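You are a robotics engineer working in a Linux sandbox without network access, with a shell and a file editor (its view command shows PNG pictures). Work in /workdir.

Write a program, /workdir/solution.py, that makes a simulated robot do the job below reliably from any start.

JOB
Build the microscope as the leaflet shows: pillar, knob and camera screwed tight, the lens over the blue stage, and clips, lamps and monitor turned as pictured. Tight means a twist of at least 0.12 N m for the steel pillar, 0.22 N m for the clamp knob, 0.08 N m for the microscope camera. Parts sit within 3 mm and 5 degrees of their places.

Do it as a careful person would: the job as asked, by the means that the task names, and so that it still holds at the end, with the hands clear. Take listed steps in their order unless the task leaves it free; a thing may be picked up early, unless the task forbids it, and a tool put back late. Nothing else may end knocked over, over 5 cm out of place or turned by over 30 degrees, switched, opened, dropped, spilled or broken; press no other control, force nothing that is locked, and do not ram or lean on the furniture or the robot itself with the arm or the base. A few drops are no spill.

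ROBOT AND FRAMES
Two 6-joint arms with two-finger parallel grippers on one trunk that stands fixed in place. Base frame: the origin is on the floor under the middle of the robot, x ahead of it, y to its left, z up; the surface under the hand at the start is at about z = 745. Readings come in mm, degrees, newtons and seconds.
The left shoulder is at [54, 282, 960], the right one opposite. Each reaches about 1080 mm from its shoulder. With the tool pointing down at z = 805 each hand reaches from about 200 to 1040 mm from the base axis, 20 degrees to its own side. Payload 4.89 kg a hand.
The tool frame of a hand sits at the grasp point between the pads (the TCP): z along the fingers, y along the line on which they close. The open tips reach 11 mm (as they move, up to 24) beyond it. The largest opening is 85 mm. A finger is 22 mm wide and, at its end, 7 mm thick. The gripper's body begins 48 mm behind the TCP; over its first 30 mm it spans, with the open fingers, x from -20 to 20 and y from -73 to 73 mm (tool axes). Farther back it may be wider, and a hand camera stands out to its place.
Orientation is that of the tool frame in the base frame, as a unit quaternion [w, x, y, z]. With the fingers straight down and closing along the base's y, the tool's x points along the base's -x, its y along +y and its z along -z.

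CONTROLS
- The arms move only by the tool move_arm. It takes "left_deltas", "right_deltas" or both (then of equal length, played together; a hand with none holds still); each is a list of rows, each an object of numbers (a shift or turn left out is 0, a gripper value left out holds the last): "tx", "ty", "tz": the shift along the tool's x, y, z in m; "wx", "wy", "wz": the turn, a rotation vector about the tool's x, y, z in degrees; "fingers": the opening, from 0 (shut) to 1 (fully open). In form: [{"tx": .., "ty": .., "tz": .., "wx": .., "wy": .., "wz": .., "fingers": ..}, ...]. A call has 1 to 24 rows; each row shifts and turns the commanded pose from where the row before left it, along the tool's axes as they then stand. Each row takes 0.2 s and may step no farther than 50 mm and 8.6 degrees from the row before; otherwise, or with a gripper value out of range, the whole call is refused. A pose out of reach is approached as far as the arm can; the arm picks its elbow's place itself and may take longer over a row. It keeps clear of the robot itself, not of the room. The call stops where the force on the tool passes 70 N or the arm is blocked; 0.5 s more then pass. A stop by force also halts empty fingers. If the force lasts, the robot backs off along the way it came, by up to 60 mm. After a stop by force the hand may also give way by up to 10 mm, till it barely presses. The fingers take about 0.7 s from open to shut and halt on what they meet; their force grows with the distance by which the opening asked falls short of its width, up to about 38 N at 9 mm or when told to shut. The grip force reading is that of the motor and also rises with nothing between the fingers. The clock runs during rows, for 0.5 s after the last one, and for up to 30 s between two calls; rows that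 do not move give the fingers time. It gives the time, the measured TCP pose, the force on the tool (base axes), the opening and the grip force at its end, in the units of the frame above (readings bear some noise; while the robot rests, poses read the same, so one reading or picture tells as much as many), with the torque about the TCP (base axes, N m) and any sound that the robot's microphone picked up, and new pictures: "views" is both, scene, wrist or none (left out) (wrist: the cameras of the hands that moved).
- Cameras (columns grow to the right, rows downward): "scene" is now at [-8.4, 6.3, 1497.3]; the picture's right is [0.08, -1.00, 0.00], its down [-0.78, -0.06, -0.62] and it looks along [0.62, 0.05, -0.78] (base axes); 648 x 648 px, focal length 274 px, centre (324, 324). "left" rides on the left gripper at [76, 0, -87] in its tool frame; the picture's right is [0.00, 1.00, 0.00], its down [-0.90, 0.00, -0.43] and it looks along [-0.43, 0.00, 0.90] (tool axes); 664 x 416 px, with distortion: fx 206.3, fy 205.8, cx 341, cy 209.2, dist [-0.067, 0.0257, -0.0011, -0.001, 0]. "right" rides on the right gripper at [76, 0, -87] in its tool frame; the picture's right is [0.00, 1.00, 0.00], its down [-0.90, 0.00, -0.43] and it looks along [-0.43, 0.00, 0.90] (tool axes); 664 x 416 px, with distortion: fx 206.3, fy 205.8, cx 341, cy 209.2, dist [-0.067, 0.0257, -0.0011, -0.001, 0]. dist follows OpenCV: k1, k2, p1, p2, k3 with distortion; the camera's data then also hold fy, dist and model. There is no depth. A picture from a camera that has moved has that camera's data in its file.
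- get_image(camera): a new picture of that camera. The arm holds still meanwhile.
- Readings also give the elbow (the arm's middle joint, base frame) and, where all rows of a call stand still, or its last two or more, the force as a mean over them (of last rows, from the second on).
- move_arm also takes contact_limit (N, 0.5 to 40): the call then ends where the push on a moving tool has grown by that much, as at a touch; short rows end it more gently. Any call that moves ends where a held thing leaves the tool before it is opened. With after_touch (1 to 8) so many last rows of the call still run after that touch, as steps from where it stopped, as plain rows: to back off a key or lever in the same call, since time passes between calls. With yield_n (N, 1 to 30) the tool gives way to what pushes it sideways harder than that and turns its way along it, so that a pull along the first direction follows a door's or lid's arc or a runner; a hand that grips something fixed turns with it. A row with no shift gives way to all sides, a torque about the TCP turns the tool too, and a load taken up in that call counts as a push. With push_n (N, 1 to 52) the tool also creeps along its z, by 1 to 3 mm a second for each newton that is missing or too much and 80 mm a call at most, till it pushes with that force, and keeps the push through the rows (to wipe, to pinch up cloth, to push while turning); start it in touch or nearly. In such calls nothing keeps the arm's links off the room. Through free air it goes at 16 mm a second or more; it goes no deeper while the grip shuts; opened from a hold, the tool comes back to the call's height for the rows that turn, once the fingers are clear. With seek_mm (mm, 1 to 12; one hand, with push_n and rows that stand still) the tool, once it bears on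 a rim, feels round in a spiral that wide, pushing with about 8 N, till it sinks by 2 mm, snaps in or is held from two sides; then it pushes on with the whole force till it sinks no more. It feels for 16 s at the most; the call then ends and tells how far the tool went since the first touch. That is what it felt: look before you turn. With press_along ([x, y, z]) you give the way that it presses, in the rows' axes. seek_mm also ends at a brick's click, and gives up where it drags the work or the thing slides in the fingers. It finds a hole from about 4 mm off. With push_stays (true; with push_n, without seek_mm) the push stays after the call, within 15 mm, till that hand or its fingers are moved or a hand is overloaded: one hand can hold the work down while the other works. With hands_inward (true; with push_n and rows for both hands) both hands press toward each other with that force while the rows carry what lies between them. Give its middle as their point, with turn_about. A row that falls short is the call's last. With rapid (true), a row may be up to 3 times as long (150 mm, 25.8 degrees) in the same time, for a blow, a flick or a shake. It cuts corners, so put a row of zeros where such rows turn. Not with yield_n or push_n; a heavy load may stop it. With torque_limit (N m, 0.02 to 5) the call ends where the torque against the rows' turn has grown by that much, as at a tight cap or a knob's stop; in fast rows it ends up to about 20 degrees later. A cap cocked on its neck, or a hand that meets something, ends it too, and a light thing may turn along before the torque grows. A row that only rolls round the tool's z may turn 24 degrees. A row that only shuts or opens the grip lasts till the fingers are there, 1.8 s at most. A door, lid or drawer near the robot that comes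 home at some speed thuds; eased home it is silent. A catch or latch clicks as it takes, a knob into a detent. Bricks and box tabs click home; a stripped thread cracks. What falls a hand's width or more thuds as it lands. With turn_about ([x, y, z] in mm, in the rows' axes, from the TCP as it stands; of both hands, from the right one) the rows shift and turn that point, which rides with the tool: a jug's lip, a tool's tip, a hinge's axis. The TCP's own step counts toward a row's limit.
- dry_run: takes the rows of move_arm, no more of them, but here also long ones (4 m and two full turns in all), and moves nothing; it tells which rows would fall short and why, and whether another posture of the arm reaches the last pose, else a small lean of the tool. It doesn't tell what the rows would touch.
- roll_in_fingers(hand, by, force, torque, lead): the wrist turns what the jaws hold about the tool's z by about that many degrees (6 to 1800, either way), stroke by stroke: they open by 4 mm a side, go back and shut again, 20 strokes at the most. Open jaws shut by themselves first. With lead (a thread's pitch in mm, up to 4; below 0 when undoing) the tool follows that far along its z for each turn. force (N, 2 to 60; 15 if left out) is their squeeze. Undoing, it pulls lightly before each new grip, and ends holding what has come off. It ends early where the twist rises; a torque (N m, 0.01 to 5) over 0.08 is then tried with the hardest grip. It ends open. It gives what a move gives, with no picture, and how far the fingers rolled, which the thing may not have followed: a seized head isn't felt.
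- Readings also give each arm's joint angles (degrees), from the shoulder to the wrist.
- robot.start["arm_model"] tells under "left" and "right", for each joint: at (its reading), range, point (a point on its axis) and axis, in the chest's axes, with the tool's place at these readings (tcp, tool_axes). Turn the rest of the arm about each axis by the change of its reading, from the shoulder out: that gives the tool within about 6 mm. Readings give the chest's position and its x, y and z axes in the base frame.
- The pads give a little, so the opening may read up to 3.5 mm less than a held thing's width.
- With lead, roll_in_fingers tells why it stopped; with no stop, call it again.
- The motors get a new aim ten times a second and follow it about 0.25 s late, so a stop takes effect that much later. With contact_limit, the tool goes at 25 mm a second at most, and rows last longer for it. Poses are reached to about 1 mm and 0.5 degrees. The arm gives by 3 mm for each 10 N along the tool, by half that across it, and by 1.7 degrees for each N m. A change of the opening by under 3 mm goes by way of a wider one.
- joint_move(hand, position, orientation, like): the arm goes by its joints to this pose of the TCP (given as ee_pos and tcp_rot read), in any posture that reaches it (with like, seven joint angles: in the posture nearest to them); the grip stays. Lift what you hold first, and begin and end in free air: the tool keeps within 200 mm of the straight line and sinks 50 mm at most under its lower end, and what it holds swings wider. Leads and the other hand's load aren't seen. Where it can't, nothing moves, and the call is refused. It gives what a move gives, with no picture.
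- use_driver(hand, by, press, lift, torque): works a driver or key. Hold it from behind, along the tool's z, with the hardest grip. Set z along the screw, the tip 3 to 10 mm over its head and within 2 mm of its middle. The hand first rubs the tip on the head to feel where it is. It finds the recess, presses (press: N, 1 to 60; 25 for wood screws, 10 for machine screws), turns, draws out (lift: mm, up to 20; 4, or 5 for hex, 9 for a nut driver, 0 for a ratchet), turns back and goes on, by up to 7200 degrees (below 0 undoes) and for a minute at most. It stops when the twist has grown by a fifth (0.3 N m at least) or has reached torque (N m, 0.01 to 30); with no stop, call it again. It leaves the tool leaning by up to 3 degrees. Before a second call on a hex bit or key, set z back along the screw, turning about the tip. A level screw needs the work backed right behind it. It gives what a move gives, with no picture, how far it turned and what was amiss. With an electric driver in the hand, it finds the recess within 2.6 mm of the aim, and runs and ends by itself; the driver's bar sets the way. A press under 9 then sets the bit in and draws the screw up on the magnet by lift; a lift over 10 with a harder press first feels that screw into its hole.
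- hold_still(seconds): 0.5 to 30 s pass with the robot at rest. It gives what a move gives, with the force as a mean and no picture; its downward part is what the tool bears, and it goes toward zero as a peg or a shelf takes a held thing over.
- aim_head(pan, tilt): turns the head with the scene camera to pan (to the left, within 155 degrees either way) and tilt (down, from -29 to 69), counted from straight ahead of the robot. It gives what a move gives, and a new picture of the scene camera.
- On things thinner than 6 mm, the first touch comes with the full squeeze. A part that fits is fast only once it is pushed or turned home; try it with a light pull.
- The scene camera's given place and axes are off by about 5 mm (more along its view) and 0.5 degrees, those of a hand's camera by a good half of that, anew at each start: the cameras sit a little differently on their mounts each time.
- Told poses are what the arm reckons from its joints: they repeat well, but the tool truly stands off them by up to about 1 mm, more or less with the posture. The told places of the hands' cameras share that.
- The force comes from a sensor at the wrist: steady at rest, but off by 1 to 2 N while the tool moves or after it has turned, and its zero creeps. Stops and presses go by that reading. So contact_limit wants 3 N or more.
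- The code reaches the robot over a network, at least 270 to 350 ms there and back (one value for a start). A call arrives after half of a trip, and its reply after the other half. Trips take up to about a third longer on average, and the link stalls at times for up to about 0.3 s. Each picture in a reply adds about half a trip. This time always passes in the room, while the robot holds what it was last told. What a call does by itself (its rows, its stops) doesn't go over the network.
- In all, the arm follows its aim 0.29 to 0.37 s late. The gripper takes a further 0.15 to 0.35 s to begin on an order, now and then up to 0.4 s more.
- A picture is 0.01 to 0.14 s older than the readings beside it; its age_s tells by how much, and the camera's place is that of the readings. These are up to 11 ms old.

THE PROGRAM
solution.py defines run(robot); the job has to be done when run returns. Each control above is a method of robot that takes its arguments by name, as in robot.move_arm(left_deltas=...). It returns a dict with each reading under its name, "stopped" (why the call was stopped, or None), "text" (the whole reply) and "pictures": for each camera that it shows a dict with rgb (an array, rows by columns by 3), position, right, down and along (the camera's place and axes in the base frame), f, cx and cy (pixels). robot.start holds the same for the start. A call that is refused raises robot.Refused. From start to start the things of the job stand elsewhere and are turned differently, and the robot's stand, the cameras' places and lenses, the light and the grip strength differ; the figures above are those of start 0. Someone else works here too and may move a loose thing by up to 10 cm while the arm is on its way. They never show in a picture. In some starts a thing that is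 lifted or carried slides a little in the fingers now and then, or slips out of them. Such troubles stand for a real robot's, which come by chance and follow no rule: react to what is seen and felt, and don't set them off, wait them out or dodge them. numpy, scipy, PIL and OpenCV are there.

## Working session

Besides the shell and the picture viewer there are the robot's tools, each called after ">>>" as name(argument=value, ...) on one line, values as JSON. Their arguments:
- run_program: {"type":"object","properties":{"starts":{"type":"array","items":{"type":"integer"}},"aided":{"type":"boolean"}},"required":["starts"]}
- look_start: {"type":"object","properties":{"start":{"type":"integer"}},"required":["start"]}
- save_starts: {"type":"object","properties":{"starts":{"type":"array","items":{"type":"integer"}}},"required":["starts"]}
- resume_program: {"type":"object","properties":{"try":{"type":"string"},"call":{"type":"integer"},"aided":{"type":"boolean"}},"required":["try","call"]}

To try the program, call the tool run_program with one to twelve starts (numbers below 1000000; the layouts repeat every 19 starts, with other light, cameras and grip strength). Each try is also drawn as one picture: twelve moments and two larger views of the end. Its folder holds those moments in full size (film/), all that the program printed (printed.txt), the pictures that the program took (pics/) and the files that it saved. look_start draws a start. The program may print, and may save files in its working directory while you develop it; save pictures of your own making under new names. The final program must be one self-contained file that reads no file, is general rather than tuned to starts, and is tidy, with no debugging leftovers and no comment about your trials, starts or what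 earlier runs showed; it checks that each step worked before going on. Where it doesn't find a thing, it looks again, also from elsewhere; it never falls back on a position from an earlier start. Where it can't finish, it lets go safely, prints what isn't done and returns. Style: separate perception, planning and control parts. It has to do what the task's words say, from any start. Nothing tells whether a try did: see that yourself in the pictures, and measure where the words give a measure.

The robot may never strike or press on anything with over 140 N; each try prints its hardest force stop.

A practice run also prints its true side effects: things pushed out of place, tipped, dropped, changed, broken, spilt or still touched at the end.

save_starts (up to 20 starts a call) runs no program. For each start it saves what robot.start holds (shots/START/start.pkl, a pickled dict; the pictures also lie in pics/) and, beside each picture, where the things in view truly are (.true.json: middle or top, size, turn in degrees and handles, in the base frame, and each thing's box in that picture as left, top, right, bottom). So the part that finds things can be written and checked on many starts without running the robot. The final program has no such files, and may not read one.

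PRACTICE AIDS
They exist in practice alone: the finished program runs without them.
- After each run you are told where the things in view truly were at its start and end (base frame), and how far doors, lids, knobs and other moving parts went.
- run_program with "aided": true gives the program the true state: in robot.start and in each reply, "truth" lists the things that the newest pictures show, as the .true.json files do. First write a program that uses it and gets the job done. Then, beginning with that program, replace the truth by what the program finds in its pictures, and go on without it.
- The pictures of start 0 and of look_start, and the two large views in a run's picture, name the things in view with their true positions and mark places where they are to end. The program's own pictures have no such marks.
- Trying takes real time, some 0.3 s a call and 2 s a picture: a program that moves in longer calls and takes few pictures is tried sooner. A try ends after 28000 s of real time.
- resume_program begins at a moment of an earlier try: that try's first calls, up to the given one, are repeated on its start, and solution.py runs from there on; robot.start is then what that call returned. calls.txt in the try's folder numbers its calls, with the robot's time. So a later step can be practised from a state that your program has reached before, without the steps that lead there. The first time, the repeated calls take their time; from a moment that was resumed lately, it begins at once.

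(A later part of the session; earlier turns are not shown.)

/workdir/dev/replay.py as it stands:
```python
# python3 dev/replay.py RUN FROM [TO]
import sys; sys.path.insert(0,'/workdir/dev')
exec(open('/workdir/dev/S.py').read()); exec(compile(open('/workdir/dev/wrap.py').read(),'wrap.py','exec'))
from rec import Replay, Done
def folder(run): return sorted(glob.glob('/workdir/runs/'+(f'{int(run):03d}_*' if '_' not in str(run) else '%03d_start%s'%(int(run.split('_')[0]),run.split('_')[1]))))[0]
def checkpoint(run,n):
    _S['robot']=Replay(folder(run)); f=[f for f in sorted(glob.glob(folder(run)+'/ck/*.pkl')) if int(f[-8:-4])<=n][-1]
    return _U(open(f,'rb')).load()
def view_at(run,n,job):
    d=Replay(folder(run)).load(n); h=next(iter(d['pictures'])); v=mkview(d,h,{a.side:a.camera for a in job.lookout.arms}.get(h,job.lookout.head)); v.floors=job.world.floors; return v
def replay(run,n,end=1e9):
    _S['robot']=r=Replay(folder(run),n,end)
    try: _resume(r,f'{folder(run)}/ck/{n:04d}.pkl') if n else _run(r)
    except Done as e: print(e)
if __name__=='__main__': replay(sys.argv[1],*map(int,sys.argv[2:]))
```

```bash
cd /workdir && cat src/g_*.py src/h_*.py
```

```text
# ======================================================================================
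# Planning: free space, paths and viewpoints
# ======================================================================================

ROOMY = 12.0        # clearance beyond which more is no better
WALL_GAP = 24       # how far the arm may reach over the table's far and left edges, where the walls are
CEILING = TABLE_HEIGHT + 430


def pointing_down(position, yaw=0.0):
    return shift(*position) @ turn(yaw * Z) @ POINTING_DOWN


def risen(pose):
    """The pose, raised above the things on the table."""
    return shift(z=np.clip(TABLE_HEIGHT + 230 - pose[2, 3], 1, 160)) @ pose


def balls(points, radius):
    return np.column_stack([points, np.broadcast_to(radius, len(points))])


@lru_cache(maxsize=None)
def hand_balls(opening):
    """The hand's skin in the tool's frame, with a margin that grows from the finger tips to the wrist."""
    points = np.vstack([gripper_shape(opening).skin, WRIST.skin])
    points = points[(points[:, 2] > -25) | (np.arange(len(points)) % 3 == 0)]
    return balls(points, 5 * ramp(points[:, 2], -10, -110))


class Space:
    """The free space for one arm: above the table, off the walls and between the bodies."""

    def __init__(self, kinematics, table, bodies):
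        self.kinematics, self.table = kinematics, table
        self.boxes = [(body, skin.min(0), skin.max(0)) for body in bodies for skin in [body.skin()]]

    def room_for(self, points, radii):
        local = carry(inverse(self.table.pose), points)
        walls = self.table.shape.high[:2] + WALL_GAP
        room = min(ROOMY, *((free - radii).min() for free in (local[:, 2], *(walls - local[:, :2]).T)))
        lows, highs = points.T - radii, points.T + radii
        lowest, highest = lows.min(1), highs.max(1)
        for body, low, high in self.boxes:
            if np.maximum(low - highest, lowest - high).max() < room:
                near = ((highs > low[:, None] - room) & (lows < high[:, None] + room)).all(0)
                room = (body.distance(points[near]) - radii[near]).min(initial=room)
        return room

    def room(self, tool, carried):
        """The least clearance of the arm and of the balls that its tool carries."""
        links = self.kinematics.links(tool)
        if links is None:
            return -np.inf
        return min(self.room_for(links[:, :3], links[:, 3]), self.room_for(carry(tool, carried[:, :3]), carried[:, 3]))

    def is_clear(self, corners, carried, margin, leaving=False):
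        """Whether the way by these corners keeps the margin; when leaving a tight place, it may gain it bit by bit."""
        at_start = min(self.room(corners[0], carried) - 0.6, 0.5 * margin) if leaving else margin
        for a, b in zip(corners, corners[1:]):
            for pose in self.kinematics.route(a, b, 8 if leaving else 16, 12):
                gained = 0.012 * margin * max(0.0, norm(pose[:3, 3] - corners[0][:3, 3]) - 25)
                if not self.room(pose, carried) > min(margin, at_start + gained):
                    return False
        return True

    def way_out(self, tool, carried, *margins):
        """Corners from the pose to one from which the tool can rise: itself, or a step aside from what overhangs."""
        steps = [(0, -length * tool[:3, 2]) for length in (35, 80)]
        steps += [(rise, carry(turn(bearing * Z), (length, 0, rise)))
                  for rise in (22, 5) for length in (35, 80) for bearing in range(0, 360, 45)]
        ways = [[tool]] + [[tool, shift(z=rise) @ tool, shift(*step) @ tool] for rise, step in steps]
        return next((corners for margin in margins for corners in ways
                     if self.is_clear(corners + [risen(corners[-1])], carried, margin, leaving=True)), None)

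    def crossings(self, start, goal):
        """Ways from above one pose to above another, lowest first: straight, by open air, or with the tool righted."""
        for height in np.arange(min(max(start[2, 3], goal[2, 3]), CEILING - 1), CEILING, 30):
            a, b = (shift(z=height - pose[2, 3]) @ pose for pose in (start, goal))
            open_air = pointing_down((max(self.table.pose[0, 3] - 170, 450), (a[1, 3] + b[1, 3]) / 2, height))
            righted = [self.kinematics.rolled(pose[:3, 3], -Z, self.kinematics.roll_of(pose)) for pose in (a, b)]
            yield [a, b]
            yield [a, open_air, b]
            yield [risen(start), *righted, risen(goal)]
            yield [risen(start), open_air, risen(goal)]
        yield [risen(start), risen(goal)]

    def path(self, start, goal, carried):
        """The corners of a clear path that goes up, across and down, or None. From a tight start it may graze."""
        back = self.way_out(goal, carried, 10, 3, 0.5)
        out = back and self.way_out(start, carried, 10, 3, 0, -4)
        return out and next((out[1:] + across + back[::-1] for margin in (10, 3)
                             for across in self.crossings(out[-1], back[-1])
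                             if self.is_clear(across, carried, margin)), None)


def viewpoints(space, carried, body, screens, eyes, start):
    """Poses of the tool for a close look at a body, best first: unhidden, near, and unlike the earlier eyes."""
    points, options = carry(body.pose, thinned(body.shape.skin, 23)), []
    for yaw, height, back in itertools.product(range(0, 360, 30), (75, 115, 165, 230, 300), (0, 45)):
        tool = pointing_down((*body.middle[:2], points[:, 2].max() + height), yaw) @ shift(x=-back)
        eye = carry(tool, HAND_CAMERA)
        hidden = np.any([other.hides(points, eye, -0.3) for other in screens], axis=0).mean()
        alike = max((ramp(angle_between(eye - body.middle, other - body.middle), 45, 0) for other in eyes), default=0)
        rolling = abs(space.kinematics.roll_of(tool) - 0.7 * space.kinematics.roll_of(start))
        options.append((height / 150 + back / 200 + 4 * hidden + 2 * alike + rolling / 300, tool))
    return (tool for _, tool in sorted(options, key=lambda option: option[0])
            if abs(space.kinematics.roll_of(tool)) < 165 and space.room(tool, carried) >= ROOMY)


# ======================================================================================
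# Planning: how to hold a part and where to take it
# ======================================================================================

MOST_TILT = 63      # of the tool from the vertical
SPOT_RADIUS = 35    # of the level patch on which a part is set down
GRAZING = 0.2       # the least clearance of the fingers


@dataclass(eq=False)
class Hold:
    tool: np.ndarray    # the tool's pose in the part's frame
    grip: Grip
    cost: float

    @property
    def width(self):
        return self.grip.width

    @property
    def lean(self):
        return angle_between(self.tool[:3, 2], -Z)


@dataclass(eq=False)
class Station:
    """A pose of the part at which the hand takes or leaves it, and how far the fingers open there."""
    pose: np.ndarray
    opening: int
    cost: float


@dataclass(eq=False)
class Transfer:
    arm: object
    hold: Hold
    take: Station = None
    leave: Station = None


def side_cost(world, arm, place):
    """Rises as a place lies farther on the other arm's side of the table."""
    return 2.5 * ramp((place[1] - world.table.pose[1, 3]) * np.sign(arm.kinematics.foot[1]), 0, -350)


def tilt_cost(tool):
    tilt = angle_between(tool[:3, 2], -Z)
    return 0.6 * (tilt / 45) ** 2 if tilt <= MOST_TILT else np.inf


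def approaches(grip, pose):
    """The closing and pointing directions of the tool that suit a grip of a part at this pose."""
    axis = pose[:3, :3] @ grip.axis
    level = unit(np.cross(axis, Z)) if abs(axis[2]) < 0.995 else pose[:3, 1]
    first, step = (level, 15) if grip.across is None else (pose[:3, :3] @ grip.across, 180)
    for closing in (carry(turn(angle * axis), first) for angle in range(0, 360, step)):
        for pointing in (carry(turn(angle * closing), -axis) for angle in range(0, 360, 15)):
            if abs(closing[2]) < 0.55 and -pointing[2] > np.cos(np.radians(MOST_TILT)):
                yield closing, pointing


def holds_of(thing, grips, world):
    """All ways to pinch a part by these grips with the finger tips above what it lies on."""
    holds, back = [], inverse(thing.pose)
    for grip in grips:
        a, axis, tip = carry(thing.pose, grip.a), thing.pose[:3, :3] @ grip.axis, tip_reach(grip.width)
        line = a + np.outer(fractions(grip.length, 0.5) * grip.length, axis)
        tips = np.array([(x, side * (grip.width / 2 + y), tip) for x in np.linspace(-1, 1, 5) * PAD_HALF_WIDTH
                         for side in (-1, 1) for y in (0, PAD_THICKNESS + 4)])
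        for closing, pointing in approaches(grip, thing.pose):
            sideways = norm(np.cross(pointing, axis))
            first = frame(np.cross(closing, pointing), pointing, a + pointing * (9 * sideways - tip))
            for rank, spot in enumerate(grip.spots):
                ends = carry(first, tips) + spot * axis
                sunk = max(0.0, (world.floor_heights(ends, 0.5) + 1.0 - ends[:, 2]).max())
                rise = unit(Z - axis * axis[2]) if abs(axis[2]) < 0.5 else -pointing
                tool = shift(*(spot * axis + rise * sunk / rise[2])) @ first
                x, _, z = carry(inverse(tool), line).T
                between_pads = (np.abs(x) < PAD_HALF_WIDTH - sideways) & (z < tip - sideways) & (z > tip - PAD_LENGTH)
                contact = grip.length * between_pads.mean()
                if contact > min(0.3 * grip.length, 3.5):
                    cost = (grip.cost + 0.12 * rank + 0.5 * sideways + 2.5 * abs(closing[2]) + tilt_cost(tool)
                            + 2.5 * ramp(contact, min(grip.length, 14), 0))
                    if thing.kind.balance:
                        lever = carry(thing.pose, thing.kind.balance) - line[between_pads].mean(0)
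                        cost += 0.5 * (np.cross(lever, Z) @ closing / 30) ** 2
                    holds.append(Hold(back @ tool, grip, cost))
    return holds


def standoff(hold, shape):
    """How far the tool backs off from a hold to be clear of the part."""
    return float(np.clip(tip_reach(hold.width) - carry(inverse(hold.tool), shape.skin)[:, 2].min() + 14, 40, 110))


def station(space, part, hold):
    """How the hand can come to, or go from, this hold on the part; None if there is no room."""
    tool, shut = part.pose @ hold.tool, hand_balls(hold.width)
    if (abs(space.kinematics.roll_of(tool)) > 160 or space.room(tool, shut) < GRAZING
            or part.distance(carry(tool, shut[:, :3])).min() < -1.2):
        return None
    options = []
    for spare, cost in ((12, 0.0), (7, 0.5)):
        hand = hand_balls(hold.width + spare)
        for back in (0, 5, 12, 25, standoff(hold, part.shape)):
            pose = tool @ shift(z=-back)
            room = space.room(pose, hand)
            if room < GRAZING or part.distance(carry(pose, hand[:, :3])).min() < 2:
                break
            cost += 0.5 * ramp(room, min(1 + 0.5 * back, 8), 0)
        else:
            options.append(Station(part.pose, hold.width + spare, cost))
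            if cost < 0.5:
                break
    return min(options, key=lambda option: option.cost, default=None)


def transfers(thing, holds, spaces, goals_for, limit=np.inf):
    """Ways to take a thing to one of its goals, cheapest first; the costly checks are put off as long as possible.

    `spaces` gives each arm's free space and cost, `goals_for` the costs and poses of the goals for an arm and a hold.
    """
    order, queue = itertools.count(), []

    def push(cost, plan, goal=None):
        if cost < limit:
            heapq.heappush(queue, (cost, next(order), plan, goal))

    for arm, hold in itertools.product(spaces, holds):
        push(spaces[arm][1] + hold.cost, Transfer(arm, hold))
    while queue:
        cost, _, plan, goal = heapq.heappop(queue)
        space, hold = spaces[plan.arm][0], plan.hold
        if plan.leave:
            yield plan
        elif plan.take:
            leave = station(space, thing.at(goal), hold)
            if leave:
                push(cost + leave.cost, replace(plan, leave=leave))
        elif take := station(space, thing, hold):
            roll = space.kinematics.roll_of(thing.pose @ hold.tool)
            for extra, goal in goals_for(plan.arm, hold):
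                rolling = abs(space.kinematics.roll_of(goal @ hold.tool) - roll) + abs(roll) / 2
                push(cost + take.cost + extra + tilt_cost(goal @ hold.tool) + rolling / 900, replace(plan, take=take), goal)


def alike_for(kind, hold):
    """Of the turns that leave a part looking the same, the one with its held end on top and the hand on its y side."""
    flip = turn(180 * X, kind.shape.middle * Z) if kind.reversible and hold.lean > 90 else UPRIGHT
    return kind.spin_near(-90 - heading((flip @ hold.tool)[:3, 2])) @ flip


def fitting_holds(thing, world):
    """The holds with which a part can go on its seat."""
    kind = thing.kind
    return [hold for hold in holds_of(thing, kind.grips, world)
            if min(hold.lean, 180 - hold.lean if kind.reversible else 180) <= kind.lean]


def seat_goals(world, thing, slot):
    """Poses in which a part may go on its seat. One that has to point a certain way can be turned there afterwards."""
    kind, seat = thing.kind, shift(z=slot.kind.proud) @ world.seat(slot)
    others = [other for other in world.things if other is not thing and other.kind not in (BASE, PILLAR, slot.host)]
    goals = [(1.2 + abs(yaw) / 120 if yaw and slot.slack else 0.0, seat @ turn(yaw * Z)) for yaw in range(-180, 180, 15)]
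    goals = [(cost, pose) for cost, pose in goals
             if all(other.distance(carry(pose, kind.shape.skin[::3])).min() > -1.5 for other in others) or not cost]
    return lambda arm, hold: [(cost, pose @ alike) for alike in [alike_for(kind, hold)] for cost, pose in goals]


def free_spots(world, thing, count=10):
    """Level, roomy places near a part on which to set it down, with their costs."""
    low, high = world.table_area()
    spots = level_grid(low + (110, 200, 0), high - (130, 200, 0), 20, 0).reshape(-1, 3)
    spots[:, 2] = world.floor_heights(spots, SPOT_RADIUS)
    spots = spots[(spots[:, 2] - world.floor_heights(spots, -SPOT_RADIUS) < 1) & (spots[:, 2] < TABLE_HEIGHT + 14)]
    skins = np.vstack([other.skin()[::5] for other in world.things if other is not thing])
    room = cKDTree(skins[skins[:, 2] > TABLE_HEIGHT + 12, :2]).query(spots[:, :2])[0] - SPOT_RADIUS
    costs = np.linalg.norm(spots - thing.middle, axis=1) / 500 + 1.5 * ramp(room, 80, 0) + np.abs(spots[:, 0] - 560) / 250
    chosen = []
    for index in np.argsort(costs):
        if room[index] > 5 and len(chosen) < count and all(norm(spots[index] - spot) > 90 for _, spot in chosen):
            chosen.append((costs[index], spots[index]))
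    return chosen


def useful_rests(thing):
    """Ways to leave a part for a better hold, with their costs: upright if it can be, else on its side, else as it is.

    A flat part may be let go on a slant, from which it settles upright.
    """
    kind, size = thing.kind, thing.shape.high - thing.shape.low
    rests = [(0.0, UPRIGHT)] * kind.stands + [(2.5 + 6 * kind.stands, thing.pose)] * (not thing.set_downs)
    if size[2] < 0.4 * size[0]:
        return rests + [(slant / 20, turn(slant * X) @ turn(yaw * Z))
                        for slant in (30, 62) for yaw in np.arange(0, kind.period or 1, 45)]
    return rests + [(3.5 * kind.stands, rest) for rest in kind.rests if abs(rest[2, 2]) < 0.5]


def rest_goals(world, thing, rests=None):
    """Poses in which to set a part down, clear of all else."""
    kind, spots, rests = thing.kind, free_spots(world, thing), rests or useful_rests(thing)
    others = [Body(t.shape.fittings, t.pose) if t in world.boards else t for t in world.things if t is not thing]

    def is_free(pose):
        skin = carry(pose, thinned(kind.shape.skin, 80))
        return np.ptp(world.floor_heights(skin, 5)) < 1 and all(other.distance(skin).min() > 10 for other in others)

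    @lru_cache(maxsize=None)
    def group(index):
        cost, rest = rests[index]
        poses = [turn(yaw * Z) @ laid(kind, rest) for yaw in range(0, 360, 30)]
        return [(cost + extra + (pose[0, 2] + 1) / 2, shift(*spot) @ pose)
                for extra, spot in spots for pose in poses if is_free(shift(*spot) @ pose)]

    def goals_for(arm, hold):
        alike = alike_for(kind, hold)
        return [(cost + side_cost(world, arm, pose[:3, 3]), pose @ alike) for index, (_, rest) in enumerate(rests)
                if np.isfinite(tilt_cost(rest @ alike @ hold.tool)) for cost, pose in group(index)]

    return goals_for


def arc(pose, angle, step=3.0):
    """The poses of a part as it turns about its own axis."""
    return [pose @ turn(part * Z) for part in np.linspace(0, angle, int(abs(angle) / step) + 3)[1:]]


def can_sweep(space, tools, carried):
    rolls = [space.kinematics.roll_of(tool) for tool in tools]
    return np.abs(np.diff(rolls)).max() < 30 and all(space.room(tool, carried) > GRAZING for tool in tools)
```

```bash
cd /workdir && cat src/i_*.py; cat dev/R.py
```

```text
# ======================================================================================
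# Control: one arm
# ======================================================================================

MOST_ROWS = 24
LONGEST_STEP, WIDEST_TURN = 45.0, 8.4


class Mishap(Exception):
    """A step went otherwise than planned."""


class Impasse(Mishap):
    """Trying again would not help."""


class Slip(Mishap):
    """The held part has left the fingers."""


def row_between(a, b):
    change = inverse(a) @ b
    return dict(zip(("tx", "ty", "tz", "wx", "wy", "wz"), map(float, [*change[:3, 3] / 1000, *rotvec_of(change)])))


class Arm:
    """Moves one arm. Rows count from the commanded pose, which the robot doesn't tell, so `aim` keeps track of it."""

    def __init__(self, robot, side):
        self.robot, self.side = robot, side
        self.kinematics = Kinematics(robot.start["arm_model"][side], np.array(robot.start["chest position"]))
        self.camera = Camera()
        self.load, self.hold = None, None
        self.haven = None       # the last pose in free air, to go back to after a mishap
        self.note(robot.start)
        self.aim = self.told

    def note(self, reply):
        w, x, y, z = reply[f"{self.side}_tcp_rot"]
        self.told = shift(*reply[f"{self.side}_ee_pos"]) @ turn(Rotation.from_quat([x, y, z, w]).as_rotvec(degrees=True))
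        self.opening = reply[f"{self.side}_opening"]
        self.force, self.torque = (np.array(reply[f"{self.side}_{name}"]) for name in ("wrist_force", "torque"))

    @property
    def pose(self):
        return self.camera.bias @ self.told

    @property
    def aimed(self):
        return self.camera.bias @ self.aim

    @property
    def hand(self):
        return Body(gripper_shape(round(self.opening)), self.pose)

    @property
    def carried(self):
        """Balls, in the tool's frame, that cover the hand and its load."""
        load = [balls(carry(inverse(self.hold.tool), self.load.shape.skin), 0)] if self.load else []
        return np.vstack([hand_balls(round(self.opening))] + load)

    def send(self, rows, **options):
        reply = self.robot.move_arm(**{f"{self.side}_deltas": rows}, **options)
        self.note(reply)
        if self.load:
            self.load.pose = self.pose @ inverse(self.hold.tool)
        return reply

    def check_load(self):
        if self.load and self.opening < self.hold.width - min(6, self.hold.width * 0.7):
            raise Slip(f"the {self.load.kind.name} slipped out of the fingers")

    def follow(self, poses, **options):
        """Sends the tool through the poses, and tells whether it got to the last one without a touch."""
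        aims = [self.aim]
        for pose in poses:
            aims += between(aims[-1], inverse(self.camera.bias) @ pose, LONGEST_STEP, WIDEST_TURN)
        for first in range(0, len(aims) - 1, MOST_ROWS):
            stretch = aims[first:first + MOST_ROWS + 1]
            reply = self.send([row_between(a, b) for a, b in zip(stretch, stretch[1:])], **options)
            stop, self.aim = reply["stopped"], stretch[-1]
            if stop and "row's line" in stop:
                line = [pose for a, b in zip(stretch, stretch[1:]) for pose in [a] + between(a, b, 0.1, 0.1)]
                self.aim = min(line, key=lambda pose: norm((pose - self.told) * [50, 50, 50, 1]))
            elif stop:
                self.aim = self.told
            if stop and "asked" in stop:
                return False
            if stop:
                self.send([{}] * 4)
            self.check_load()
            if stop:
                raise Mishap(stop)
            if "out of reach" in reply["text"] and max(gap(self.aim, self.told)) > 4:
                self.haven = self.camera.bias @ stretch[0]
                raise Mishap("a pose was out of reach")
        return True

    def travel(self, corners, step=35.0):
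        """Goes by the corners through free air. The longer the way, the more the aim is corrected by the readings."""
        poses = [self.aimed]
        for corner in corners:
            if max(gap(poses[-1], corner)) > 0.3:
                poses += self.kinematics.route(poses[-1], corner, step)
        self.follow(poses[1:] + poses[-1:])
        length = sum(gap(a, b)[0] for a, b in zip(poses, poses[1:]))
        error = inverse(self.aim) @ self.told
        self.aim = self.aim @ shift(*error[:3, 3] * (0.35 + 0.55 * ramp(length, 30, 300))) @ turn(0.35 * rotvec_of(error))

    def creep(self, goal, step, force=5.0):
        """Goes straight toward the goal till something is touched; tells whether it got there."""
        return self.follow(between(self.aimed, goal, step, 2.0), contact_limit=force)

    def set_fingers(self, *openings):
        self.send([{"fingers": float(np.clip(opening / FULL_OPENING, 0, 1))} for opening in openings] + [{}])

    def pinch(self, width):
        """Shuts the fingers gently, and tells whether they met something of this width."""
        self.set_fingers(*(width + spare for spare in (3.5, 0, -4, -12)))
        self.send([{}])
        return -min(4.5, 0.7 * width) < self.opening - width < 2.5

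    def seek(self, force):
        """Feels round for the hole under the load and pushes the load into it."""
        down = [float(part) for part in -self.pose[2, :3]]
        self.send([{}] * 4, push_n=force, seek_mm=3.5, press_along=down)
        self.aim = self.told
        self.check_load()

    def roll(self, angle, thread):
        """Screws what is between the fingers, and tells whether it came tight."""
        reply = self.robot.roll_in_fingers(hand=self.side, by=angle, force=30, torque=thread.torque,
                                           lead=float(np.copysign(thread.pitch, angle)))
        self.note(reply)
        self.aim = self.told
        if reply["stopped"] and "twist" not in reply["stopped"]:
            raise Mishap(reply["stopped"])
        return bool(reply["stopped"])

    def press_and_twist(self, force):
        """Turns what the fingers hold by a little while bearing on it, and gives the wrist's torque at the end."""
        self.send([{"wz": 1.5}] * 20, push_n=force, push_stays=True)
        self.aim = self.told
        return self.torque[2]

    def can_reach(self, corners):
        """Asks the robot whether the arm gets to these poses without meeting itself."""
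        poses = [self.aimed]
        for corner in corners:
            poses += self.kinematics.route(poses[-1], corner, 500, 120)[2:-3] + [corner]
        rows = [row_between(a, b) for a, b in zip(poses, poses[1:])]
        return "fall short" not in self.robot.dry_run(**{f"{self.side}_deltas": rows[:MOST_ROWS]})["text"]

    def picture(self, floors):
        picture = self.send([{}], views="wrist")["pictures"][self.side]
        self.check_load()
        return View(picture, self.camera, Body(self.hand.shape, self.told), floors)
# usage: exec(open('/workdir/dev/R.py').read())
import sys,os,time
ARGS=sys.argv[1:]; sys.argv=['x']
exec(open('/workdir/dev/replay.py').read().split("if __name__")[0]); exec(open('/workdir/dev/why.py').read())
cv2.setNumThreads(1)
def pics_of(run,a=0,b=1e9): return [n for f in sorted(glob.glob(folder(run)+'/rec/*.pkl')) for n in [int(f[-8:-4])] if a<=n<=b and os.path.getsize(f)>6e4]
def cks_of(run): return [int(f[-8:-4]) for f in sorted(glob.glob(folder(run)+'/ck/*.pkl'))]
def truth_of(run,N):
    T=[]
    for n in N:
        for t in pickle.load(open(f'{folder(run)}/rec/{n:04d}.pkl','rb')).get('truth') or []:
            if not any(u['name']==t['name'] and norm(np.subtract(u['centre'],t['centre']))<5 for u in T): T.append(t)
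    return T
def survey_of(run):
    n=cks_of(run)[0]; job=checkpoint(run,n); N=pics_of(run,1,n)[1:15]
    return job,[view_at(run,k,job) for k in N],truth_of(run,N)
def show(ims,cols=4,f='/tmp/a.png'): cv2.imwrite(f,mosaic(ims,cols))
```

```bash
cd /workdir && grep -n "" runs/019_start73/trace.txt | sed -n '1,400p' | cut -c1-200 | tail -70
```

```text
78: 218 UNLOAD
79: 218 set down
80: 218 !! Mishap: there is no clear path.
81: 219 ==  spot lamp cpu66
82: 219 UNLOAD
83: 219 set down
84: 219 !! Mishap: there is no clear path.
85: 220 ==  spot lamp cpu67
86: 220 UNLOAD
87: 220 set down
88: 220 !! Mishap: there is no clear path.
89: 221 ==  spot lamp cpu68
90: 221 UNLOAD
91: 221 set down
92: 221 !! Mishap: there is no clear path.
93: 222 ==  spot lamp cpu69
94: 222 UNLOAD
95: 222 set down
96: 222 !! Mishap: there is no clear path.
97: 223 ==  spot lamp cpu69
98: 223 UNLOAD
99: 223 set down
100: 223 !! Mishap: there is no clear path.
101: 224 ==  spot lamp cpu70
102: 224 UNLOAD
103: 224 set down
104: 224 !! Mishap: there is no clear path.
105: 225 ==  spot lamp cpu71
106: 225 UNLOAD
107: 225 set down
108: 225 !! Mishap: there is no clear path.
109: 226 ==  spot lamp cpu71
110: 226 UNLOAD
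111: 226 set down
112: 226 !! Mishap: there is no clear path.
113: 227 ==  spot lamp cpu72
114: 227 UNLOAD
115: 227 set down
116: 227 !! Mishap: there is no clear path.
117: 228 ==  spot lamp cpu73
118: 228 UNLOAD
119: 228 set down
120: 228 !! Mishap: there is no clear path.
121: 229 ==  spot lamp cpu73
122: 229 UNLOAD
123: 229 set down
124: 229 !! Mishap: there is no clear path.
125: 230 ==  spot lamp cpu74
126: 230 UNLOAD
127: 230 set down
128: 230 !! Mishap: there is no clear path.
129: 230 UNLOAD
130: 230 set down
131: 230 !! Mishap: there is no clear path.
132: 230 UNLOAD
133: 230 set down
134: 230 !! Mishap: there is no clear path.
135: 230 UNLOAD
136: 230 set down
137: 230 !! Mishap: there is no clear path.
138: 230 !! Not done: the spot lamp is not in its place.
139: 230 !! Not done: the steel pillar is not in its place.
140: 230 !! Not done: the spacer sleeve is not in its place.
141: 230 !! Not done: the focus arm is not in its place.
142: 230 !! Not done: the brass washer is not in its place.
143: 230 !! Not done: the clamp knob is not in its place.
144: 230 !! Not done: the zoom lens is not in its place.
145: 230 !! Not done: the microscope camera is not in its place.
146: 230 !! Not done: the small monitor is not in its place.
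147: 230 !! END calls 231 pictures 51 real 543 cpu 77 mem 296
```

```bash
cd /workdir && wc -l runs/019_start65/trace.txt; cat runs/019_start65/printed.txt | cut -c1-160 | head -40; cat dev/hooks.py | head -120
```

```text
234 runs/019_start65/trace.txt
Not done: the stage clip is not in its place.
END calls 795 pictures 304 real 1791 cpu 561 mem 324
_log=open('trace.txt','w') if _os.path.basename(_os.getcwd())!='workdir' else _sys.stdout
_print=print
def _say(*a): _print('%4d'%(_S['robot'].n-1),*a,file=_log,flush=True)
_said=[]
def print(*a,**k):
    s=str(a[0])
    if _log is _sys.stdout or not s.startswith(('Mishap','Not done')) or s.startswith('Not done') and not _said: _print(*a,**k)
    if s.startswith('Not done'): _said.append(s)
    if _log is not _sys.stdout: _say('!!',*a)
def _plan(p): return 'none' if not p else '%s lean%.0f w%d costs %.1f %.1f %.1f open %d %d'%(p.arm.side,p.hold.lean,p.hold.width,p.hold.cost,p.take.cost,p.leave.cost,p.take.opening,p.leave.opening)
_hook(Job,'advance',lambda j,s,*a:(_ck(j,s),_say('== ',s.kind.name,'cpu%.0f'%_tm.process_time()) if not j.world.built_in(s) else None))
_hook(World,'take_stock',None,lambda m,r,w,*a:_say('stock',*[_tr(t)+';' for t in r if len(r)<5 or t.score<0.45],'missing',[k.name for k in w.missing()]))
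_hook(None,'calibrate',None,lambda m,r,v,b:_say('calib',_d(np.eye(4),v[0].camera.offset),r[:3,3],'%.1f'%heading(r[:3,0])))
_hook(Lookout,'examine',lambda l,t,*a:t.pose,lambda m,r,l,t,*a:_say('examine',_tr(t)))
_hook(World,'confirm',lambda w,t,v:t.pose,lambda m,r,w,t,v:_say('confirm',_tr(t),_d(m,t.pose)))
_hook(World,'track',lambda w,t,v:t.pose,lambda m,r,w,t,v:_say('  track',t.kind.name,'%.2f'%t.score,_d(m,t.pose)) if _sys._getframe(2).f_code.co_name not in('track','track_seated') else None)
_hook(World,'track_seated',None,lambda m,r,w,t,v:_say('seated',_tr(t),'off seat',_d(w.seat(t.slot),t.pose)))
_hook(None,'pose_in_hand',None,lambda m,r,l,g,v:_say('  in hand %.2f'%agreement(l.at(r),[v]),_d(l.pose,r,v.hand.pose@shift(z=10))))
_hook(Fitter,'workable',lambda *a:_tm.process_time(),lambda m,r,*a:_say('plan',_plan(r),'%.1fs'%(_tm.process_time()-m)))
_hook(Fitter,'lower',lambda f,arm,*a:arm.force,lambda m,r,f,arm,*a:_say('lowered %.1f'%r,'force',arm.force-m))
_hook(Fitter,'swivel',lambda f,t,a,*x:_say('swivel %.1f'%a))
_hook(Fitter,'set_down',lambda *a:_say('set down'))
_hook(Arm,'pinch',lambda a,w:a.force,lambda m,r,a,w:_say('pinch',w,a.opening,a.force-m))
_hook(Arm,'creep',lambda a,*x:a.force,lambda m,r,a,g,*x:None if r else _say('  touch %.1f short'%gap(a.pose,g)[0],a.force-m))
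_hook(Arm,'seek',lambda a,*x:a.pose,lambda m,r,a,*x:_say('  SEEK',(a.pose-m)[:3,3]))
_hook(Arm,'roll',lambda a,*x:a.pose,lambda m,r,a,*x:_say('roll',r,_S['robot'].last.get('fingers rolled'),(a.pose-m)[:3,3]))
_hook(Arm,'press_and_twist',None,lambda m,r,a,*x:_say('twist',r))
_hook(Job,'complete',lambda j,s,*a:setattr(j,'_n',getattr(j,'_n',0)+1))
_hook(Lookout,'survey',lambda l:_say('SURVEY'))
_hook(Fitter,'unload',lambda *a:_say('UNLOAD'))
_hook(Fitter,'make_room',lambda *a:_say('MAKE ROOM'))
_seen=[]
def _events(m,r,arm,*a):
    T=getattr(_S['robot'],'truth',[])
    if arm.load: _S['held']=(arm.load.kind.name,_S['robot'].pics)
    for t in T:
        same=[u for u in _seen if u['name']==t['name']]
        if any(norm(np.subtract(u['centre'],t['centre']))<2.5 and abs(wrap(u['yaw']-t['yaw']))<(3 if t['name'][-3:] in('ase','arm','lip','amp','ard','tor') else 999) for u in same): continue
        free=[u for u in same if not any(v['name']==u['name'] and v is not t and norm(np.subtract(u['centre'],v['centre']))<2.5 for v in T)]
        if len(same)<(2 if t['name'][-4:] in ('clip','lamp') else 1) or not free: _seen.append(t); continue
        u=min(free,key=lambda u:norm(np.subtract(u['centre'],t['centre']))); _seen.remove(u); _seen.append(t)
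        h=_S.get('held',('?',0))
        if not (h[0]==t['name'] and _S['robot'].pics-h[1]<3): _say('  MOVED',t['name'],np.subtract(t['centre'],u['centre']),'yaw',wrap(t['yaw']-u['yaw']),'tilt',u['tilt'],t['tilt'])
_hook(Arm,'picture',None,_events)
Fitter.swivels=0
```

```bash
cd /workdir && sed -n 58,78p runs/019_start73/trace.txt | cut -c1-200; echo ------; cut -c1-190 runs/019_start65/trace.txt | grep -v "track \|in hand\|^ *[0-9]* plan\|confirm\|pinch" | head -130
```

```text
 179   track spot lamp 0.67 [-0.3 -0. -0. -0.1 0.2 0. ]
 184 pinch 16 16.8 [ 0.1 -0.4  0.1]
 189   MOVED spot lamp [-2.  2.  0.] yaw 12.0 tilt 2 2
 192 seated  spot lamp sc0.61 tilt3 err[-0.1 -0.8 -1.7] truetilt2 dyaw0.3 off seat [-0.5 -0.3 -1.2 -1.3 2.3 2. ]
 192 ==  spot lamp cpu61
 199 examine  spot lamp sc0.53 tilt102 err[-1.1 -0.4 -0.7] truetilt105
 201 plan left lean45 w16 costs 1.3 0.0 0.0 open 28 28 0.4s
 206 confirm  spot lamp sc0.64 tilt102 err[-1.1 -0.4 -0.7] truetilt105 [-0.1 -0. -0. -0. 0. 0.1]
 211 pinch 16 16.8 [-0.2  0.2  0.2]
 215   in hand 0.61 [ 0.3 -0.5 0.4 -3.9 1.5 -3.9]
 215 !! Mishap: the spot lamp slid in the fingers.
 216 ==  spot lamp cpu64
 216 UNLOAD
 216 set down
 216 !! Mishap: there is no clear path.
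 217 ==  spot lamp cpu65
 217 UNLOAD
 217 set down
 217 !! Mishap: there is no clear path.
 218 ==  spot lamp cpu66
 218 UNLOAD
------
   2 ==  stage plate cpu1
   2 SURVEY
  18 calib [-1.5 -3.9 2.6 -0.1 -0.3 -0.2] [561.  -17.3 742.4] -96.4
  36 calib [ 1.2 -1.3 2.9 0.3 0.3 -0.3] [559.8 -15.9 743.8] -96.1
  36 stock missing ['stage clip']
  44 stock missing ['stage clip']
  54 stock missing ['stage clip']
  63 stock  stage clip sc0.24 tilt90 err[ 6.2 -1.3  1.5] truetilt90; missing []
  70 examine  stage clip sc0.25 tilt90 err[ 5.3 -1.1  1.5] truetilt90
  70 stock  stage clip sc0.23 tilt180 err[ -91.6 -409.7  -11.1] truetilt90; missing []
  77 examine  stage clip sc0.22 tilt180 err[ -91.8 -410.2  -11.7] truetilt90
  77 stock  stage clip sc0.24 tilt180 err[ -91.9 -490.8  -11.6] truetilt90; missing []
  82 examine  stage clip sc0.21 tilt180 err[ -92.5 -492.6  -10.2] truetilt90
  91 stock missing ['stage clip']
  96 examine  stage plate sc0.74 tilt0 err[ 0.2 -1.3  0.3] truetilt0
 106 stock missing ['stage clip']
 114 stock missing ['stage clip']
 123 stock missing ['stage clip']
 132 stock missing ['stage clip']
 141 stock  stage clip sc0.24 tilt0 err[-18.9 182.   -1.1] truetilt90; missing []
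 146 examine  stage clip sc0.13 tilt0 err[-19.2 182.4  -1. ] truetilt90
 146 stock  stage clip sc0.22 tilt90 err[ 5.4 -0.7  1.5] truetilt90; missing []
 151 examine  stage clip sc0.32 tilt91 err[ 0.2 -1.2  0.4] truetilt90
 151 stock missing ['stage clip']
 160 stock missing ['stage clip']
 169 stock missing ['stage clip']
 169 !! Mishap: the stage clip was not where it had been seen.
 170 ==  stage plate cpu148
 176 examine  stage plate sc0.75 tilt0 err[-0.2 -1.4  0.3] truetilt0
 194 lowered 0.8 force [0.3 0.3 2.6]
 200 seated  stage plate sc0.66 tilt0 err[ 0.6 -1.6  0.1] truetilt0 off seat [ 0.5 -0.6 0. 0. -0. 82.6]
 200 ==  stage clip cpu151
 207 examine  stage clip sc0.65 tilt0 err[ 0.9 -1.3 -0.2] truetilt0 dyaw-0.4
 226   touch 1.5 short [ 1.5 -0.7  0.2]
 226 lowered 0.0 force [ 1.5 -0.7  0.2]
 233 seated  stage clip sc0.53 tilt0 err[ 0.3 -0.9 -0.2] truetilt0 dyaw0.2 off seat [ 0. -0.2 -0.3 -0. -0.1 0.4]
 233 ==  stage clip cpu155
 238 examine  stage clip sc0.26 tilt92 err[-0.5 -0.9  1.8] truetilt90
 238 !! Mishap: there is no way to take the stage clip.
 239 ==  stage clip cpu158
 244 examine  stage clip sc0.32 tilt91 err[ 0.  -1.   0.4] truetilt90
 244 !! Mishap: there is no way to take the stage clip.
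 245 ==  stage clip cpu160
 250 examine  stage clip sc0.30 tilt91 err[-0.6 -0.9  1.3] truetilt90
 259   touch 5.7 short [ 1.3 -0.3  0.2]
 259 !! Mishap: the fingers met something on their way round the stage clip.
 260 ==  stage clip cpu166
 260 MAKE ROOM
 266 stock missing ['stage clip']
 274 stock missing ['stage clip']
 283 stock missing ['stage clip']
 292 stock missing ['stage clip']
 301 stock missing ['stage clip']
 310 stock missing ['stage clip']
 319 stock missing ['stage clip']
 319 ==  stage clip cpu201
 326 examine  stage clip sc0.26 tilt90 err[ 4.2 -0.8  1.6] truetilt90
 332 stock missing ['stage clip']
 340 stock missing ['stage clip']
 349 stock missing ['stage clip']
 357 stock missing ['stage clip']
 366 stock missing ['stage clip']
 375 stock  stage clip sc0.23 tilt90 err[ 3.9 -2.6  1.5] truetilt90; missing []
 380 examine  stage clip sc0.22 tilt90 err[ 5.6 -2.   1.5] truetilt90
 380 stock missing ['stage clip']
 390 stock missing ['stage clip']
 390 !! Mishap: the stage clip was not where it had been seen.
 391 ==  stage clip cpu243
 398 examine  stage clip sc0.22 tilt90 err[ 4.3 -1.   1.6] truetilt90
 406 !! Mishap: the stage clip lies otherwise than it seemed.
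 407 ==  stage clip cpu250
 412 examine  stage clip sc0.33 tilt89 err[ 0.1 -0.8  0.1] truetilt90
 412 !! Mishap: there is no way to take the stage clip.
 413 ==  stage clip cpu254
 418 examine  stage clip sc0.26 tilt90 err[5.3 0.4 1.5] truetilt90
 432 stock missing ['stage clip']
 440 stock  stage clip sc0.27 tilt90 err[ 5.2 -1.4  1.5] truetilt90; missing []
 445 examine  stage clip sc0.20 tilt90 err[ 5.1 -1.2  1.4] truetilt90
 445 stock missing ['stage clip']
 455 stock missing ['stage clip']
 464 stock missing ['stage clip']
 473 stock missing ['stage clip']
 482 stock missing ['stage clip']
 491 stock missing ['stage clip']
 491 !! Mishap: the stage clip was not where it had been seen.
 492 ==  stage clip cpu303
 492 SURVEY
 527 stock  stage clip sc0.29 tilt90 err[ 5.3 -2.   1.4] truetilt90; missing []
 532 examine  stage clip sc0.34 tilt99 err[-0.   1.   0.1] truetilt90
 537 examine  stage clip sc0.29 tilt91 err[-0.6 -1.1  2.5] truetilt90
 537 !! Mishap: there is no way to take the stage clip.
 538 ==  stage clip cpu361
 543 examine  stage clip sc0.28 tilt91 err[ 0.1 -0.9  0.7] truetilt90
 543 !! Mishap: there is no way to take the stage clip.
 544 ==  stage clip cpu365
 549 examine  stage clip sc0.27 tilt90 err[-0.6 -0.7  2. ] truetilt90
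 549 !! Mishap: there is no way to take the stage clip.
 550 ==  stage clip cpu368
 550 MAKE ROOM
 556 stock missing ['stage clip']
 564 stock missing ['stage clip']
 573 stock missing ['stage clip']
 581 stock missing ['stage clip']
 590 stock missing ['stage clip']
 599 stock missing ['stage clip']
 608 stock missing ['stage clip']
 608 ==  stage clip cpu411
 615 examine  stage clip sc0.27 tilt90 err[ 5.7 -0.9  1.5] truetilt90
 625   touch 25.2 short [-0.9  2.1  0. ]
 625 !! Mishap: the fingers met something on their way round the stage clip.
 626 ==  stage clip cpu421
 631 examine  stage clip sc0.23 tilt99 err[-0.1  1.2  0.9] truetilt90
 637 stock  stage clip sc0.24 tilt90 err[ 6.1 -1.3  1.5] truetilt90; missing []
 642 examine  stage clip sc0.30 tilt91 err[ 0.  -0.7  0.4] truetilt90
 642 stock missing ['stage clip']
 651 stock missing ['stage clip']
 660 stock missing ['stage clip']
 668 stock missing ['stage clip']
 677 stock missing ['stage clip']
 686 stock missing ['stage clip']
 695 stock  stage clip sc0.23 tilt49 err[  2.9  -5.5 -11.5] truetilt90; missing []
 702 examine  stage clip sc0.14 tilt48 err[  2.5  -4.5 -10.1] truetilt90
 702 stock missing ['stage clip']
 702 !! Mishap: the stage clip was not where it had been seen.
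 703 ==  stage clip cpu485
 708 examine  stage clip sc0.24 tilt92 err[ 0.2 -1.4 -0.3] truetilt90
 708 !! Mishap: there is no way to take the stage clip.
 709 ==  stage clip cpu488
 714 examine  stage clip sc0.19 tilt90 err[ 5.4 -1.1  1.5] truetilt90
 719 stock missing ['stage clip']
```

```bash
cd /workdir && cat src/b_*.py
```

```text
# ======================================================================================
# The gripper, the kit and the leaflet's plan
# ======================================================================================

TABLE_HEIGHT = 745.0
FULL_OPENING = 85
PAD_HALF_WIDTH, PAD_LENGTH, PAD_THICKNESS = 11.0, 37.5, 7.0
HAND_CAMERA = np.array([76.0, 0.0, -87.0])
POINTING_DOWN = frame(-X, -Z, ORIGIN)


def tip_reach(opening):
    """How far the finger tips stand beyond the TCP; they swing forward as they close."""
    return float(np.sqrt(57.5 ** 2 - (opening / 2 - 5.7) ** 2) - 32.8)


def link(a, b, half_width, half_thickness):
    a, b = np.array([0, *a]), np.array([0, *b])
    return Block((-half_width, half_width), (-half_thickness, half_thickness), (-4, norm(b - a) + 4),
                 pose=frame(X, b - a, a))


def pad_solids(opening):
    half, tip = opening / 2, tip_reach(opening)
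    return [Block((-PAD_HALF_WIDTH, PAD_HALF_WIDTH), (s * half, s * (half + PAD_THICKNESS)), (tip - PAD_LENGTH, tip))
            for s in (-1, 1)]


@lru_cache(maxsize=None)
def gripper_shape(opening):
    half, tip = opening / 2, tip_reach(opening)
    solids = pad_solids(opening) + [post(-95, -72, 39, end_radius=33), Block((-18, 18), (-20, 20), (-72, -52))]
    for s in (-1, 1):
        solids += [Block((-7.5, 7.5), (s * (half + 7), s * (half + 14)), (tip - 44, tip - 7)),
                   Block((-10, 10), (s * (half + 2), s * (half + 28)), (tip - 57, tip - 44)),
                   link((s * 13.2, -77.3), (s * (half + 7.5), tip - 44.5), 19.5, 6),
                   link((s * (56 + 0.08 * opening), -64 - 0.27 * opening), (s * (half + 25.5), tip - 51), 13.5, 7)]
    return Shape(solids, 2.5)


WRIST = Shape([post(-142, -95, 40), Block((-54, -39), (-20, 20), (-120, -84)), Block((39, 80), (-13, 13), (-135, -100)),
               Block((-14, 14), (-14, 14), (-24, 2), pose=shift(*HAND_CAMERA) @ turn(-25.5 * Y))], 4.0)
OPEN_PADS = Shape(pad_solids(FULL_OPENING), 1.5)


@dataclass
class Grip:
    """A stretch of a part, from a to b, that the pads can pinch.

    `spots` are the places for the finger tips, in mm from a, best first. Flat faces are `across` a direction.
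    """
    a: tuple
    b: tuple
    width: int
    spots: tuple
    across: tuple = None
    cost: float = 0.0

    def __post_init__(self):
        self.a, self.b = np.array(self.a, float), np.array(self.b, float)
        self.length, self.axis = norm(self.b - self.a), unit(self.b - self.a)


def waist(z0, z1, width, heights, **options):
    return Grip((0, 0, z0), (0, 0, z1), width, tuple(h - z0 for h in heights), **options)


@dataclass
class Thread:
    """`torque` is the twist to give, safely above the one asked for; `press` keeps a loose host from spinning."""
    pitch: float
    torque: float
    press: float = 0.0


UPRIGHT, UPSIDE_DOWN = np.eye(4), turn(180 * X)
ON_SIDE, ON_OTHER_SIDE = turn(90 * X), turn(-90 * X)


@dataclass(eq=False)
class Kind:
    """A kind of thing. Its frame has z up as built, and its origin under its hub."""
    name: str
    shape: Shape
    rests: tuple = (UPRIGHT,)   # the ways it can lie on a flat surface
    period: float = 360.0       # it looks the same after this turn about z; 0 if round
    reversible: bool = False    # whether either end may be up
    grips: tuple = ()
    lean: float = 16.0          # how far from its axis the tool may point when fitting it
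    entry: float = 0.0          # height above its seat at which it first meets its host
    proud: float = 0.0          # height above its seat down to which the hand can push it
    play: tuple = (0.15, 0.01)  # how far it shifts and tilts on its seat
    thread: Thread = None
    balance: tuple = None       # its centre of mass, if it is heavy enough to swing in the fingers
    stands: bool = True         # whether it can stand upright without a peg
    twins: tuple = ()           # turns after which it looks much the same
    clarity: float = 1.0        # how plainly its edges show

    def spin_near(self, angle):
        """The turn about z, nearest to this angle, after which it looks the same."""
        return turn((angle - wrap(angle, self.period) if self.period else angle) * Z)


def board(half_width, pegs, rails=()):
    solids = [Block((-half_width, half_width), (-132.5, 132.5), (0, 10), "wood")]
    solids += [post(10, top, 3, at=(x, y)) for x, y, top in pegs]
    solids += [Block((x - 2.5, x + 2.5), (-92.5 - half, -92.5 + half), (10, 18)) for x, half in rails]
    return Shape(solids, 4.0)


def lamp_solids():
    neck = [(0, 0, 31), (0, 0, 61), (2.5, 0, 67), (13, 0, 76)]
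    return [post(0, 26, 8, "dark", bore=3.4, rims="a"), post(26, 31, 8, "dark", end_radius=4, rims="b"),
            *(Rod(a, b, 3, "steel", rims="") for a, b in zip(neck, neck[1:])),
            Rod((14.3, 0, 75.4), (18, 0, 72), 3.5, end_radius=7.8, rims=""),
            Rod((18, 0, 72), (30, 0, 61), 7.8, "dark", rims="b")]


TABLE = Kind("table", Shape([Block((-312, 312), (-625, 625), (-1, 0), "table")], 15.0), period=180)
LEAFLET = Kind("leaflet", Shape([Block((0, 300), (-210, 210), (-2, 0), "white", pose=turn(-62 * Y)),
                                 Block((0, 193), (-210, 210), (0, 3)),
                                 Block((0, 270), (-210, 210), (0, 2), pose=shift(193) @ turn(-101 * Y))], 8.0))
PEG_BOARD = Kind("peg board", board(110, [(x, y, 28) for x in (-85, 20) for y in (-22.5, 42.5)] + [(-10, 109.5, 28)],
                                    [(-70, 18), (-40, 18), (41, 9), (59, 9)]), period=180)
PARTS_BOARD = Kind("parts board", board(120, [(-85, 97.5, 22)]), period=180)
BASE = Kind("base", Shape([
    Block((-85, 85), (-78.7, 127.2), (3, 19), "white", soft=2.7, corner=16), post(19, 21.4, 33, bore=29.5),
    post(19, 27, 20, at=(0, 100)), post(27, 39, 4, at=(0, 100)),
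    *(post(19, 30.6, 2.7, at=(s * 52, 0)) for s in (-1, 1)), *(post(19, 36.6, 3.1, at=(s * 66, 52)) for s in (-1, 1))]))

PLATE = Kind("stage plate", Shape([post(0, 5.8, 28.5, "blue")]), rests=(UPRIGHT, ON_SIDE), period=0, reversible=True,
             grips=(waist(0, 6, 57, [2.0]),), lean=1, entry=2.4, proud=0.7, play=(0.3, 0.01))
CLIP = Kind("stage clip", Shape([post(0, 18, 7, "steel", bore=2.9), Block((5, 36), (-4.6, 4.6), (6.3, 7.3), "steel")],
                                1.5),
            rests=(UPRIGHT, ON_SIDE, ON_OTHER_SIDE, UPSIDE_DOWN, turn(-90 * Y)),
            grips=(waist(0, 18, 14, [5, 9, 12, 14, 16, 19, 22, 2]), Grip((-7, 0, 9), (7, 0, 9), 18, (7,), across=Z)),
            entry=11.6, play=(0.2, 0.5), clarity=1.1,
            twins=(turn(180 * Z, 14.5 * X), *(turn(angle * X, 9 * Z) for angle in (90, 180, 270)),
                   *(turn(angle * Z) for angle in (-50, -25, 25, 50))))
LAMP = Kind("spot lamp", Shape(lamp_solids(), 1.5), rests=(ON_SIDE, ON_OTHER_SIDE, UPRIGHT),
            grips=(waist(0, 26, 16, [15, 18, 21, 11]), Grip((18, 0, 72), (30, 0, 61), 16, (8, 4, 12), cost=1.5),
                   waist(33, 60, 6, [46], cost=2.0)),
            lean=66, entry=17.6, play=(0.25, 1.5), stands=False,
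            twins=tuple(turn(angle * Z) for angle in (-135, 135, 180)))
PILLAR = Kind("steel pillar", Shape([post(0, 130, 10, "steel", bore=4), post(130, 146, 3.7, "steel")]),
              rests=(UPRIGHT, ON_SIDE), period=0, grips=(waist(0, 130, 20, [105, 80, 65]),),
              lean=61, entry=12, proud=6, thread=Thread(1.5, 0.2), balance=(0, 0, 66), clarity=0.8)
SLEEVE = Kind("spacer sleeve", Shape([post(0, 90, 15, "dark", bore=10.5)]), rests=(UPRIGHT, ON_SIDE), period=0,
              reversible=True, grips=(waist(0, 90, 30, [78, 58, 45, 30]),), entry=146)
LEVER_GRIPS = (Grip((0, -100, 0), (0, -100, 24), 50, (8, 14), cost=4.0),
               Grip((0, -48, 1), (0, -48, 23), 52, (5, 9), across=X, cost=6.0))
FOCUS_ARM = Kind("focus arm", Shape([
    post(0, 40, 20, "white", bore=10.2), post(0, 24, 25, "white", at=(0, -100), bore=18),
    Block((-12, 12), (-81, -14), (0, 24), "white"), Block((14, 87), (-8, 8), (0, 13.5), "white"),
    post(13.5, 32, 3, at=(78.5, 0)), *(Rod((s * 12, -48, 12), (s * 26, -48, 12), 11, "dark") for s in (-1, 1))]),
    rests=(UPRIGHT, turn(168 * X), turn(-90 * Y)), entry=56, balance=(5, -40, 14),
    grips=(waist(0, 40, 40, [16, 26]), *LEVER_GRIPS, Grip((0, -75, 12), (0, -20, 12), 24, (35,), across=Z, cost=1.0)))
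WASHER = Kind("brass washer", Shape([post(0, 3, 16.7, "brass", bore=4.2)], 1.5), rests=(UPRIGHT, ON_SIDE), period=0,
              reversible=True, grips=(waist(0, 3, 34, [-2.0]),), lean=1, entry=16, proud=2.3)
KNOB = Kind("clamp knob", Shape([post(0, 5.4, 11, "dark", bore=4, rims="a"), post(5.4, 19, 17.2, "dark", bore=4)], 1.5),
            rests=(UPRIGHT, ON_SIDE, UPSIDE_DOWN), period=0, grips=(waist(5.4, 19, 35, [5, 10, 14, 18]),),
            entry=13, proud=8, thread=Thread(1.25, 0.3), twins=(turn(180 * X, 9.5 * Z),))
LENS = Kind("zoom lens", Shape([post(0, 61, 17.3, "dark"), post(61, 73.5, 23, "steel"), post(73.5, 87, 15, "dark"),
                                post(87, 92, 12.2, "steel")]),
            rests=(UPRIGHT, turn(85 * X), UPSIDE_DOWN), period=0,
            grips=(waist(61, 73.5, 46, [63.5]), waist(0, 58, 35, [42, 30], cost=0.3)), entry=62, play=(0.4, 0.1),
            balance=(0, 0, 50), twins=(turn(180 * X, 46 * Z),))
CAMERA = Kind("microscope camera", Shape([Block((-22, 22), (-22, 22), (6, 46), "red", soft=3),
                                          post(0, 6, 16, "steel", bore=12.3)]),
              rests=(UPRIGHT, ON_SIDE, UPSIDE_DOWN), period=90,
              grips=tuple(waist(6, 46, 44, [22, 30], across=axis) for axis in (X, Y)),
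              entry=5.5, proud=2.5, thread=Thread(0.8, 0.14, press=14),
              twins=tuple(turn(spin, 26 * Z) for spin in (90 * X, -90 * X, 90 * Y, -90 * Y, 180 * X)))
MONITOR = Kind("small monitor", Shape([post(0, 50, 8, "dark", bore=3.3), Block((-54, 54), (-8, 8), (50, 118), "grey",
                                                                               soft=2)]),
               rests=(UPRIGHT, ON_SIDE, ON_OTHER_SIDE),
               grips=(waist(50, 118, 16, [92], across=Y), waist(0, 50, 16, [32, 24], cost=2.0)),
               lean=76, entry=18, play=(0.2, 1.0), balance=(0, 0, 80), stands=False)
SEARCH_ORDER = (MONITOR, FOCUS_ARM, CAMERA, PLATE, WASHER, LENS, SLEEVE, PILLAR, KNOB, LAMP, CLIP)
HOLDERS = {PEG_BOARD: (MONITOR, shift(-10, 109.5, 10)), PARTS_BOARD: (PILLAR, shift(-85, 97.5, 10))}


@dataclass(eq=False)
class Slot:
    """A place in the microscope: a seat in the frame of a host. `slack` is the turn allowed, if the turn matters."""
    kind: Kind
    host: Kind
    seat: np.ndarray
    slack: float = None


def facing_stage(x, y):
    return shift(x, y, 19) @ turn(heading((-x, -y)) * Z)


LEAFLET_STEPS = (
    Slot(PLATE, BASE, shift(z=19)),
    *(Slot(CLIP, BASE, facing_stage(s * 52, 0), 2.5) for s in (-1, 1)),
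    *(Slot(LAMP, BASE, facing_stage(s * 66, 52), 2.5) for s in (-1, 1)),
    Slot(PILLAR, BASE, shift(0, 100, 27)),
    Slot(SLEEVE, PILLAR, shift()),
    Slot(FOCUS_ARM, PILLAR, shift(z=90), 0.9),
    Slot(WASHER, FOCUS_ARM, shift(z=40)),
    Slot(KNOB, FOCUS_ARM, shift(z=43)),
    Slot(LENS, FOCUS_ARM, shift(0, -100, -37.5)),
    Slot(CAMERA, LENS, shift(z=87.5)),
    Slot(MONITOR, FOCUS_ARM, shift(78.5, 0, 13.8), 2.5))
```

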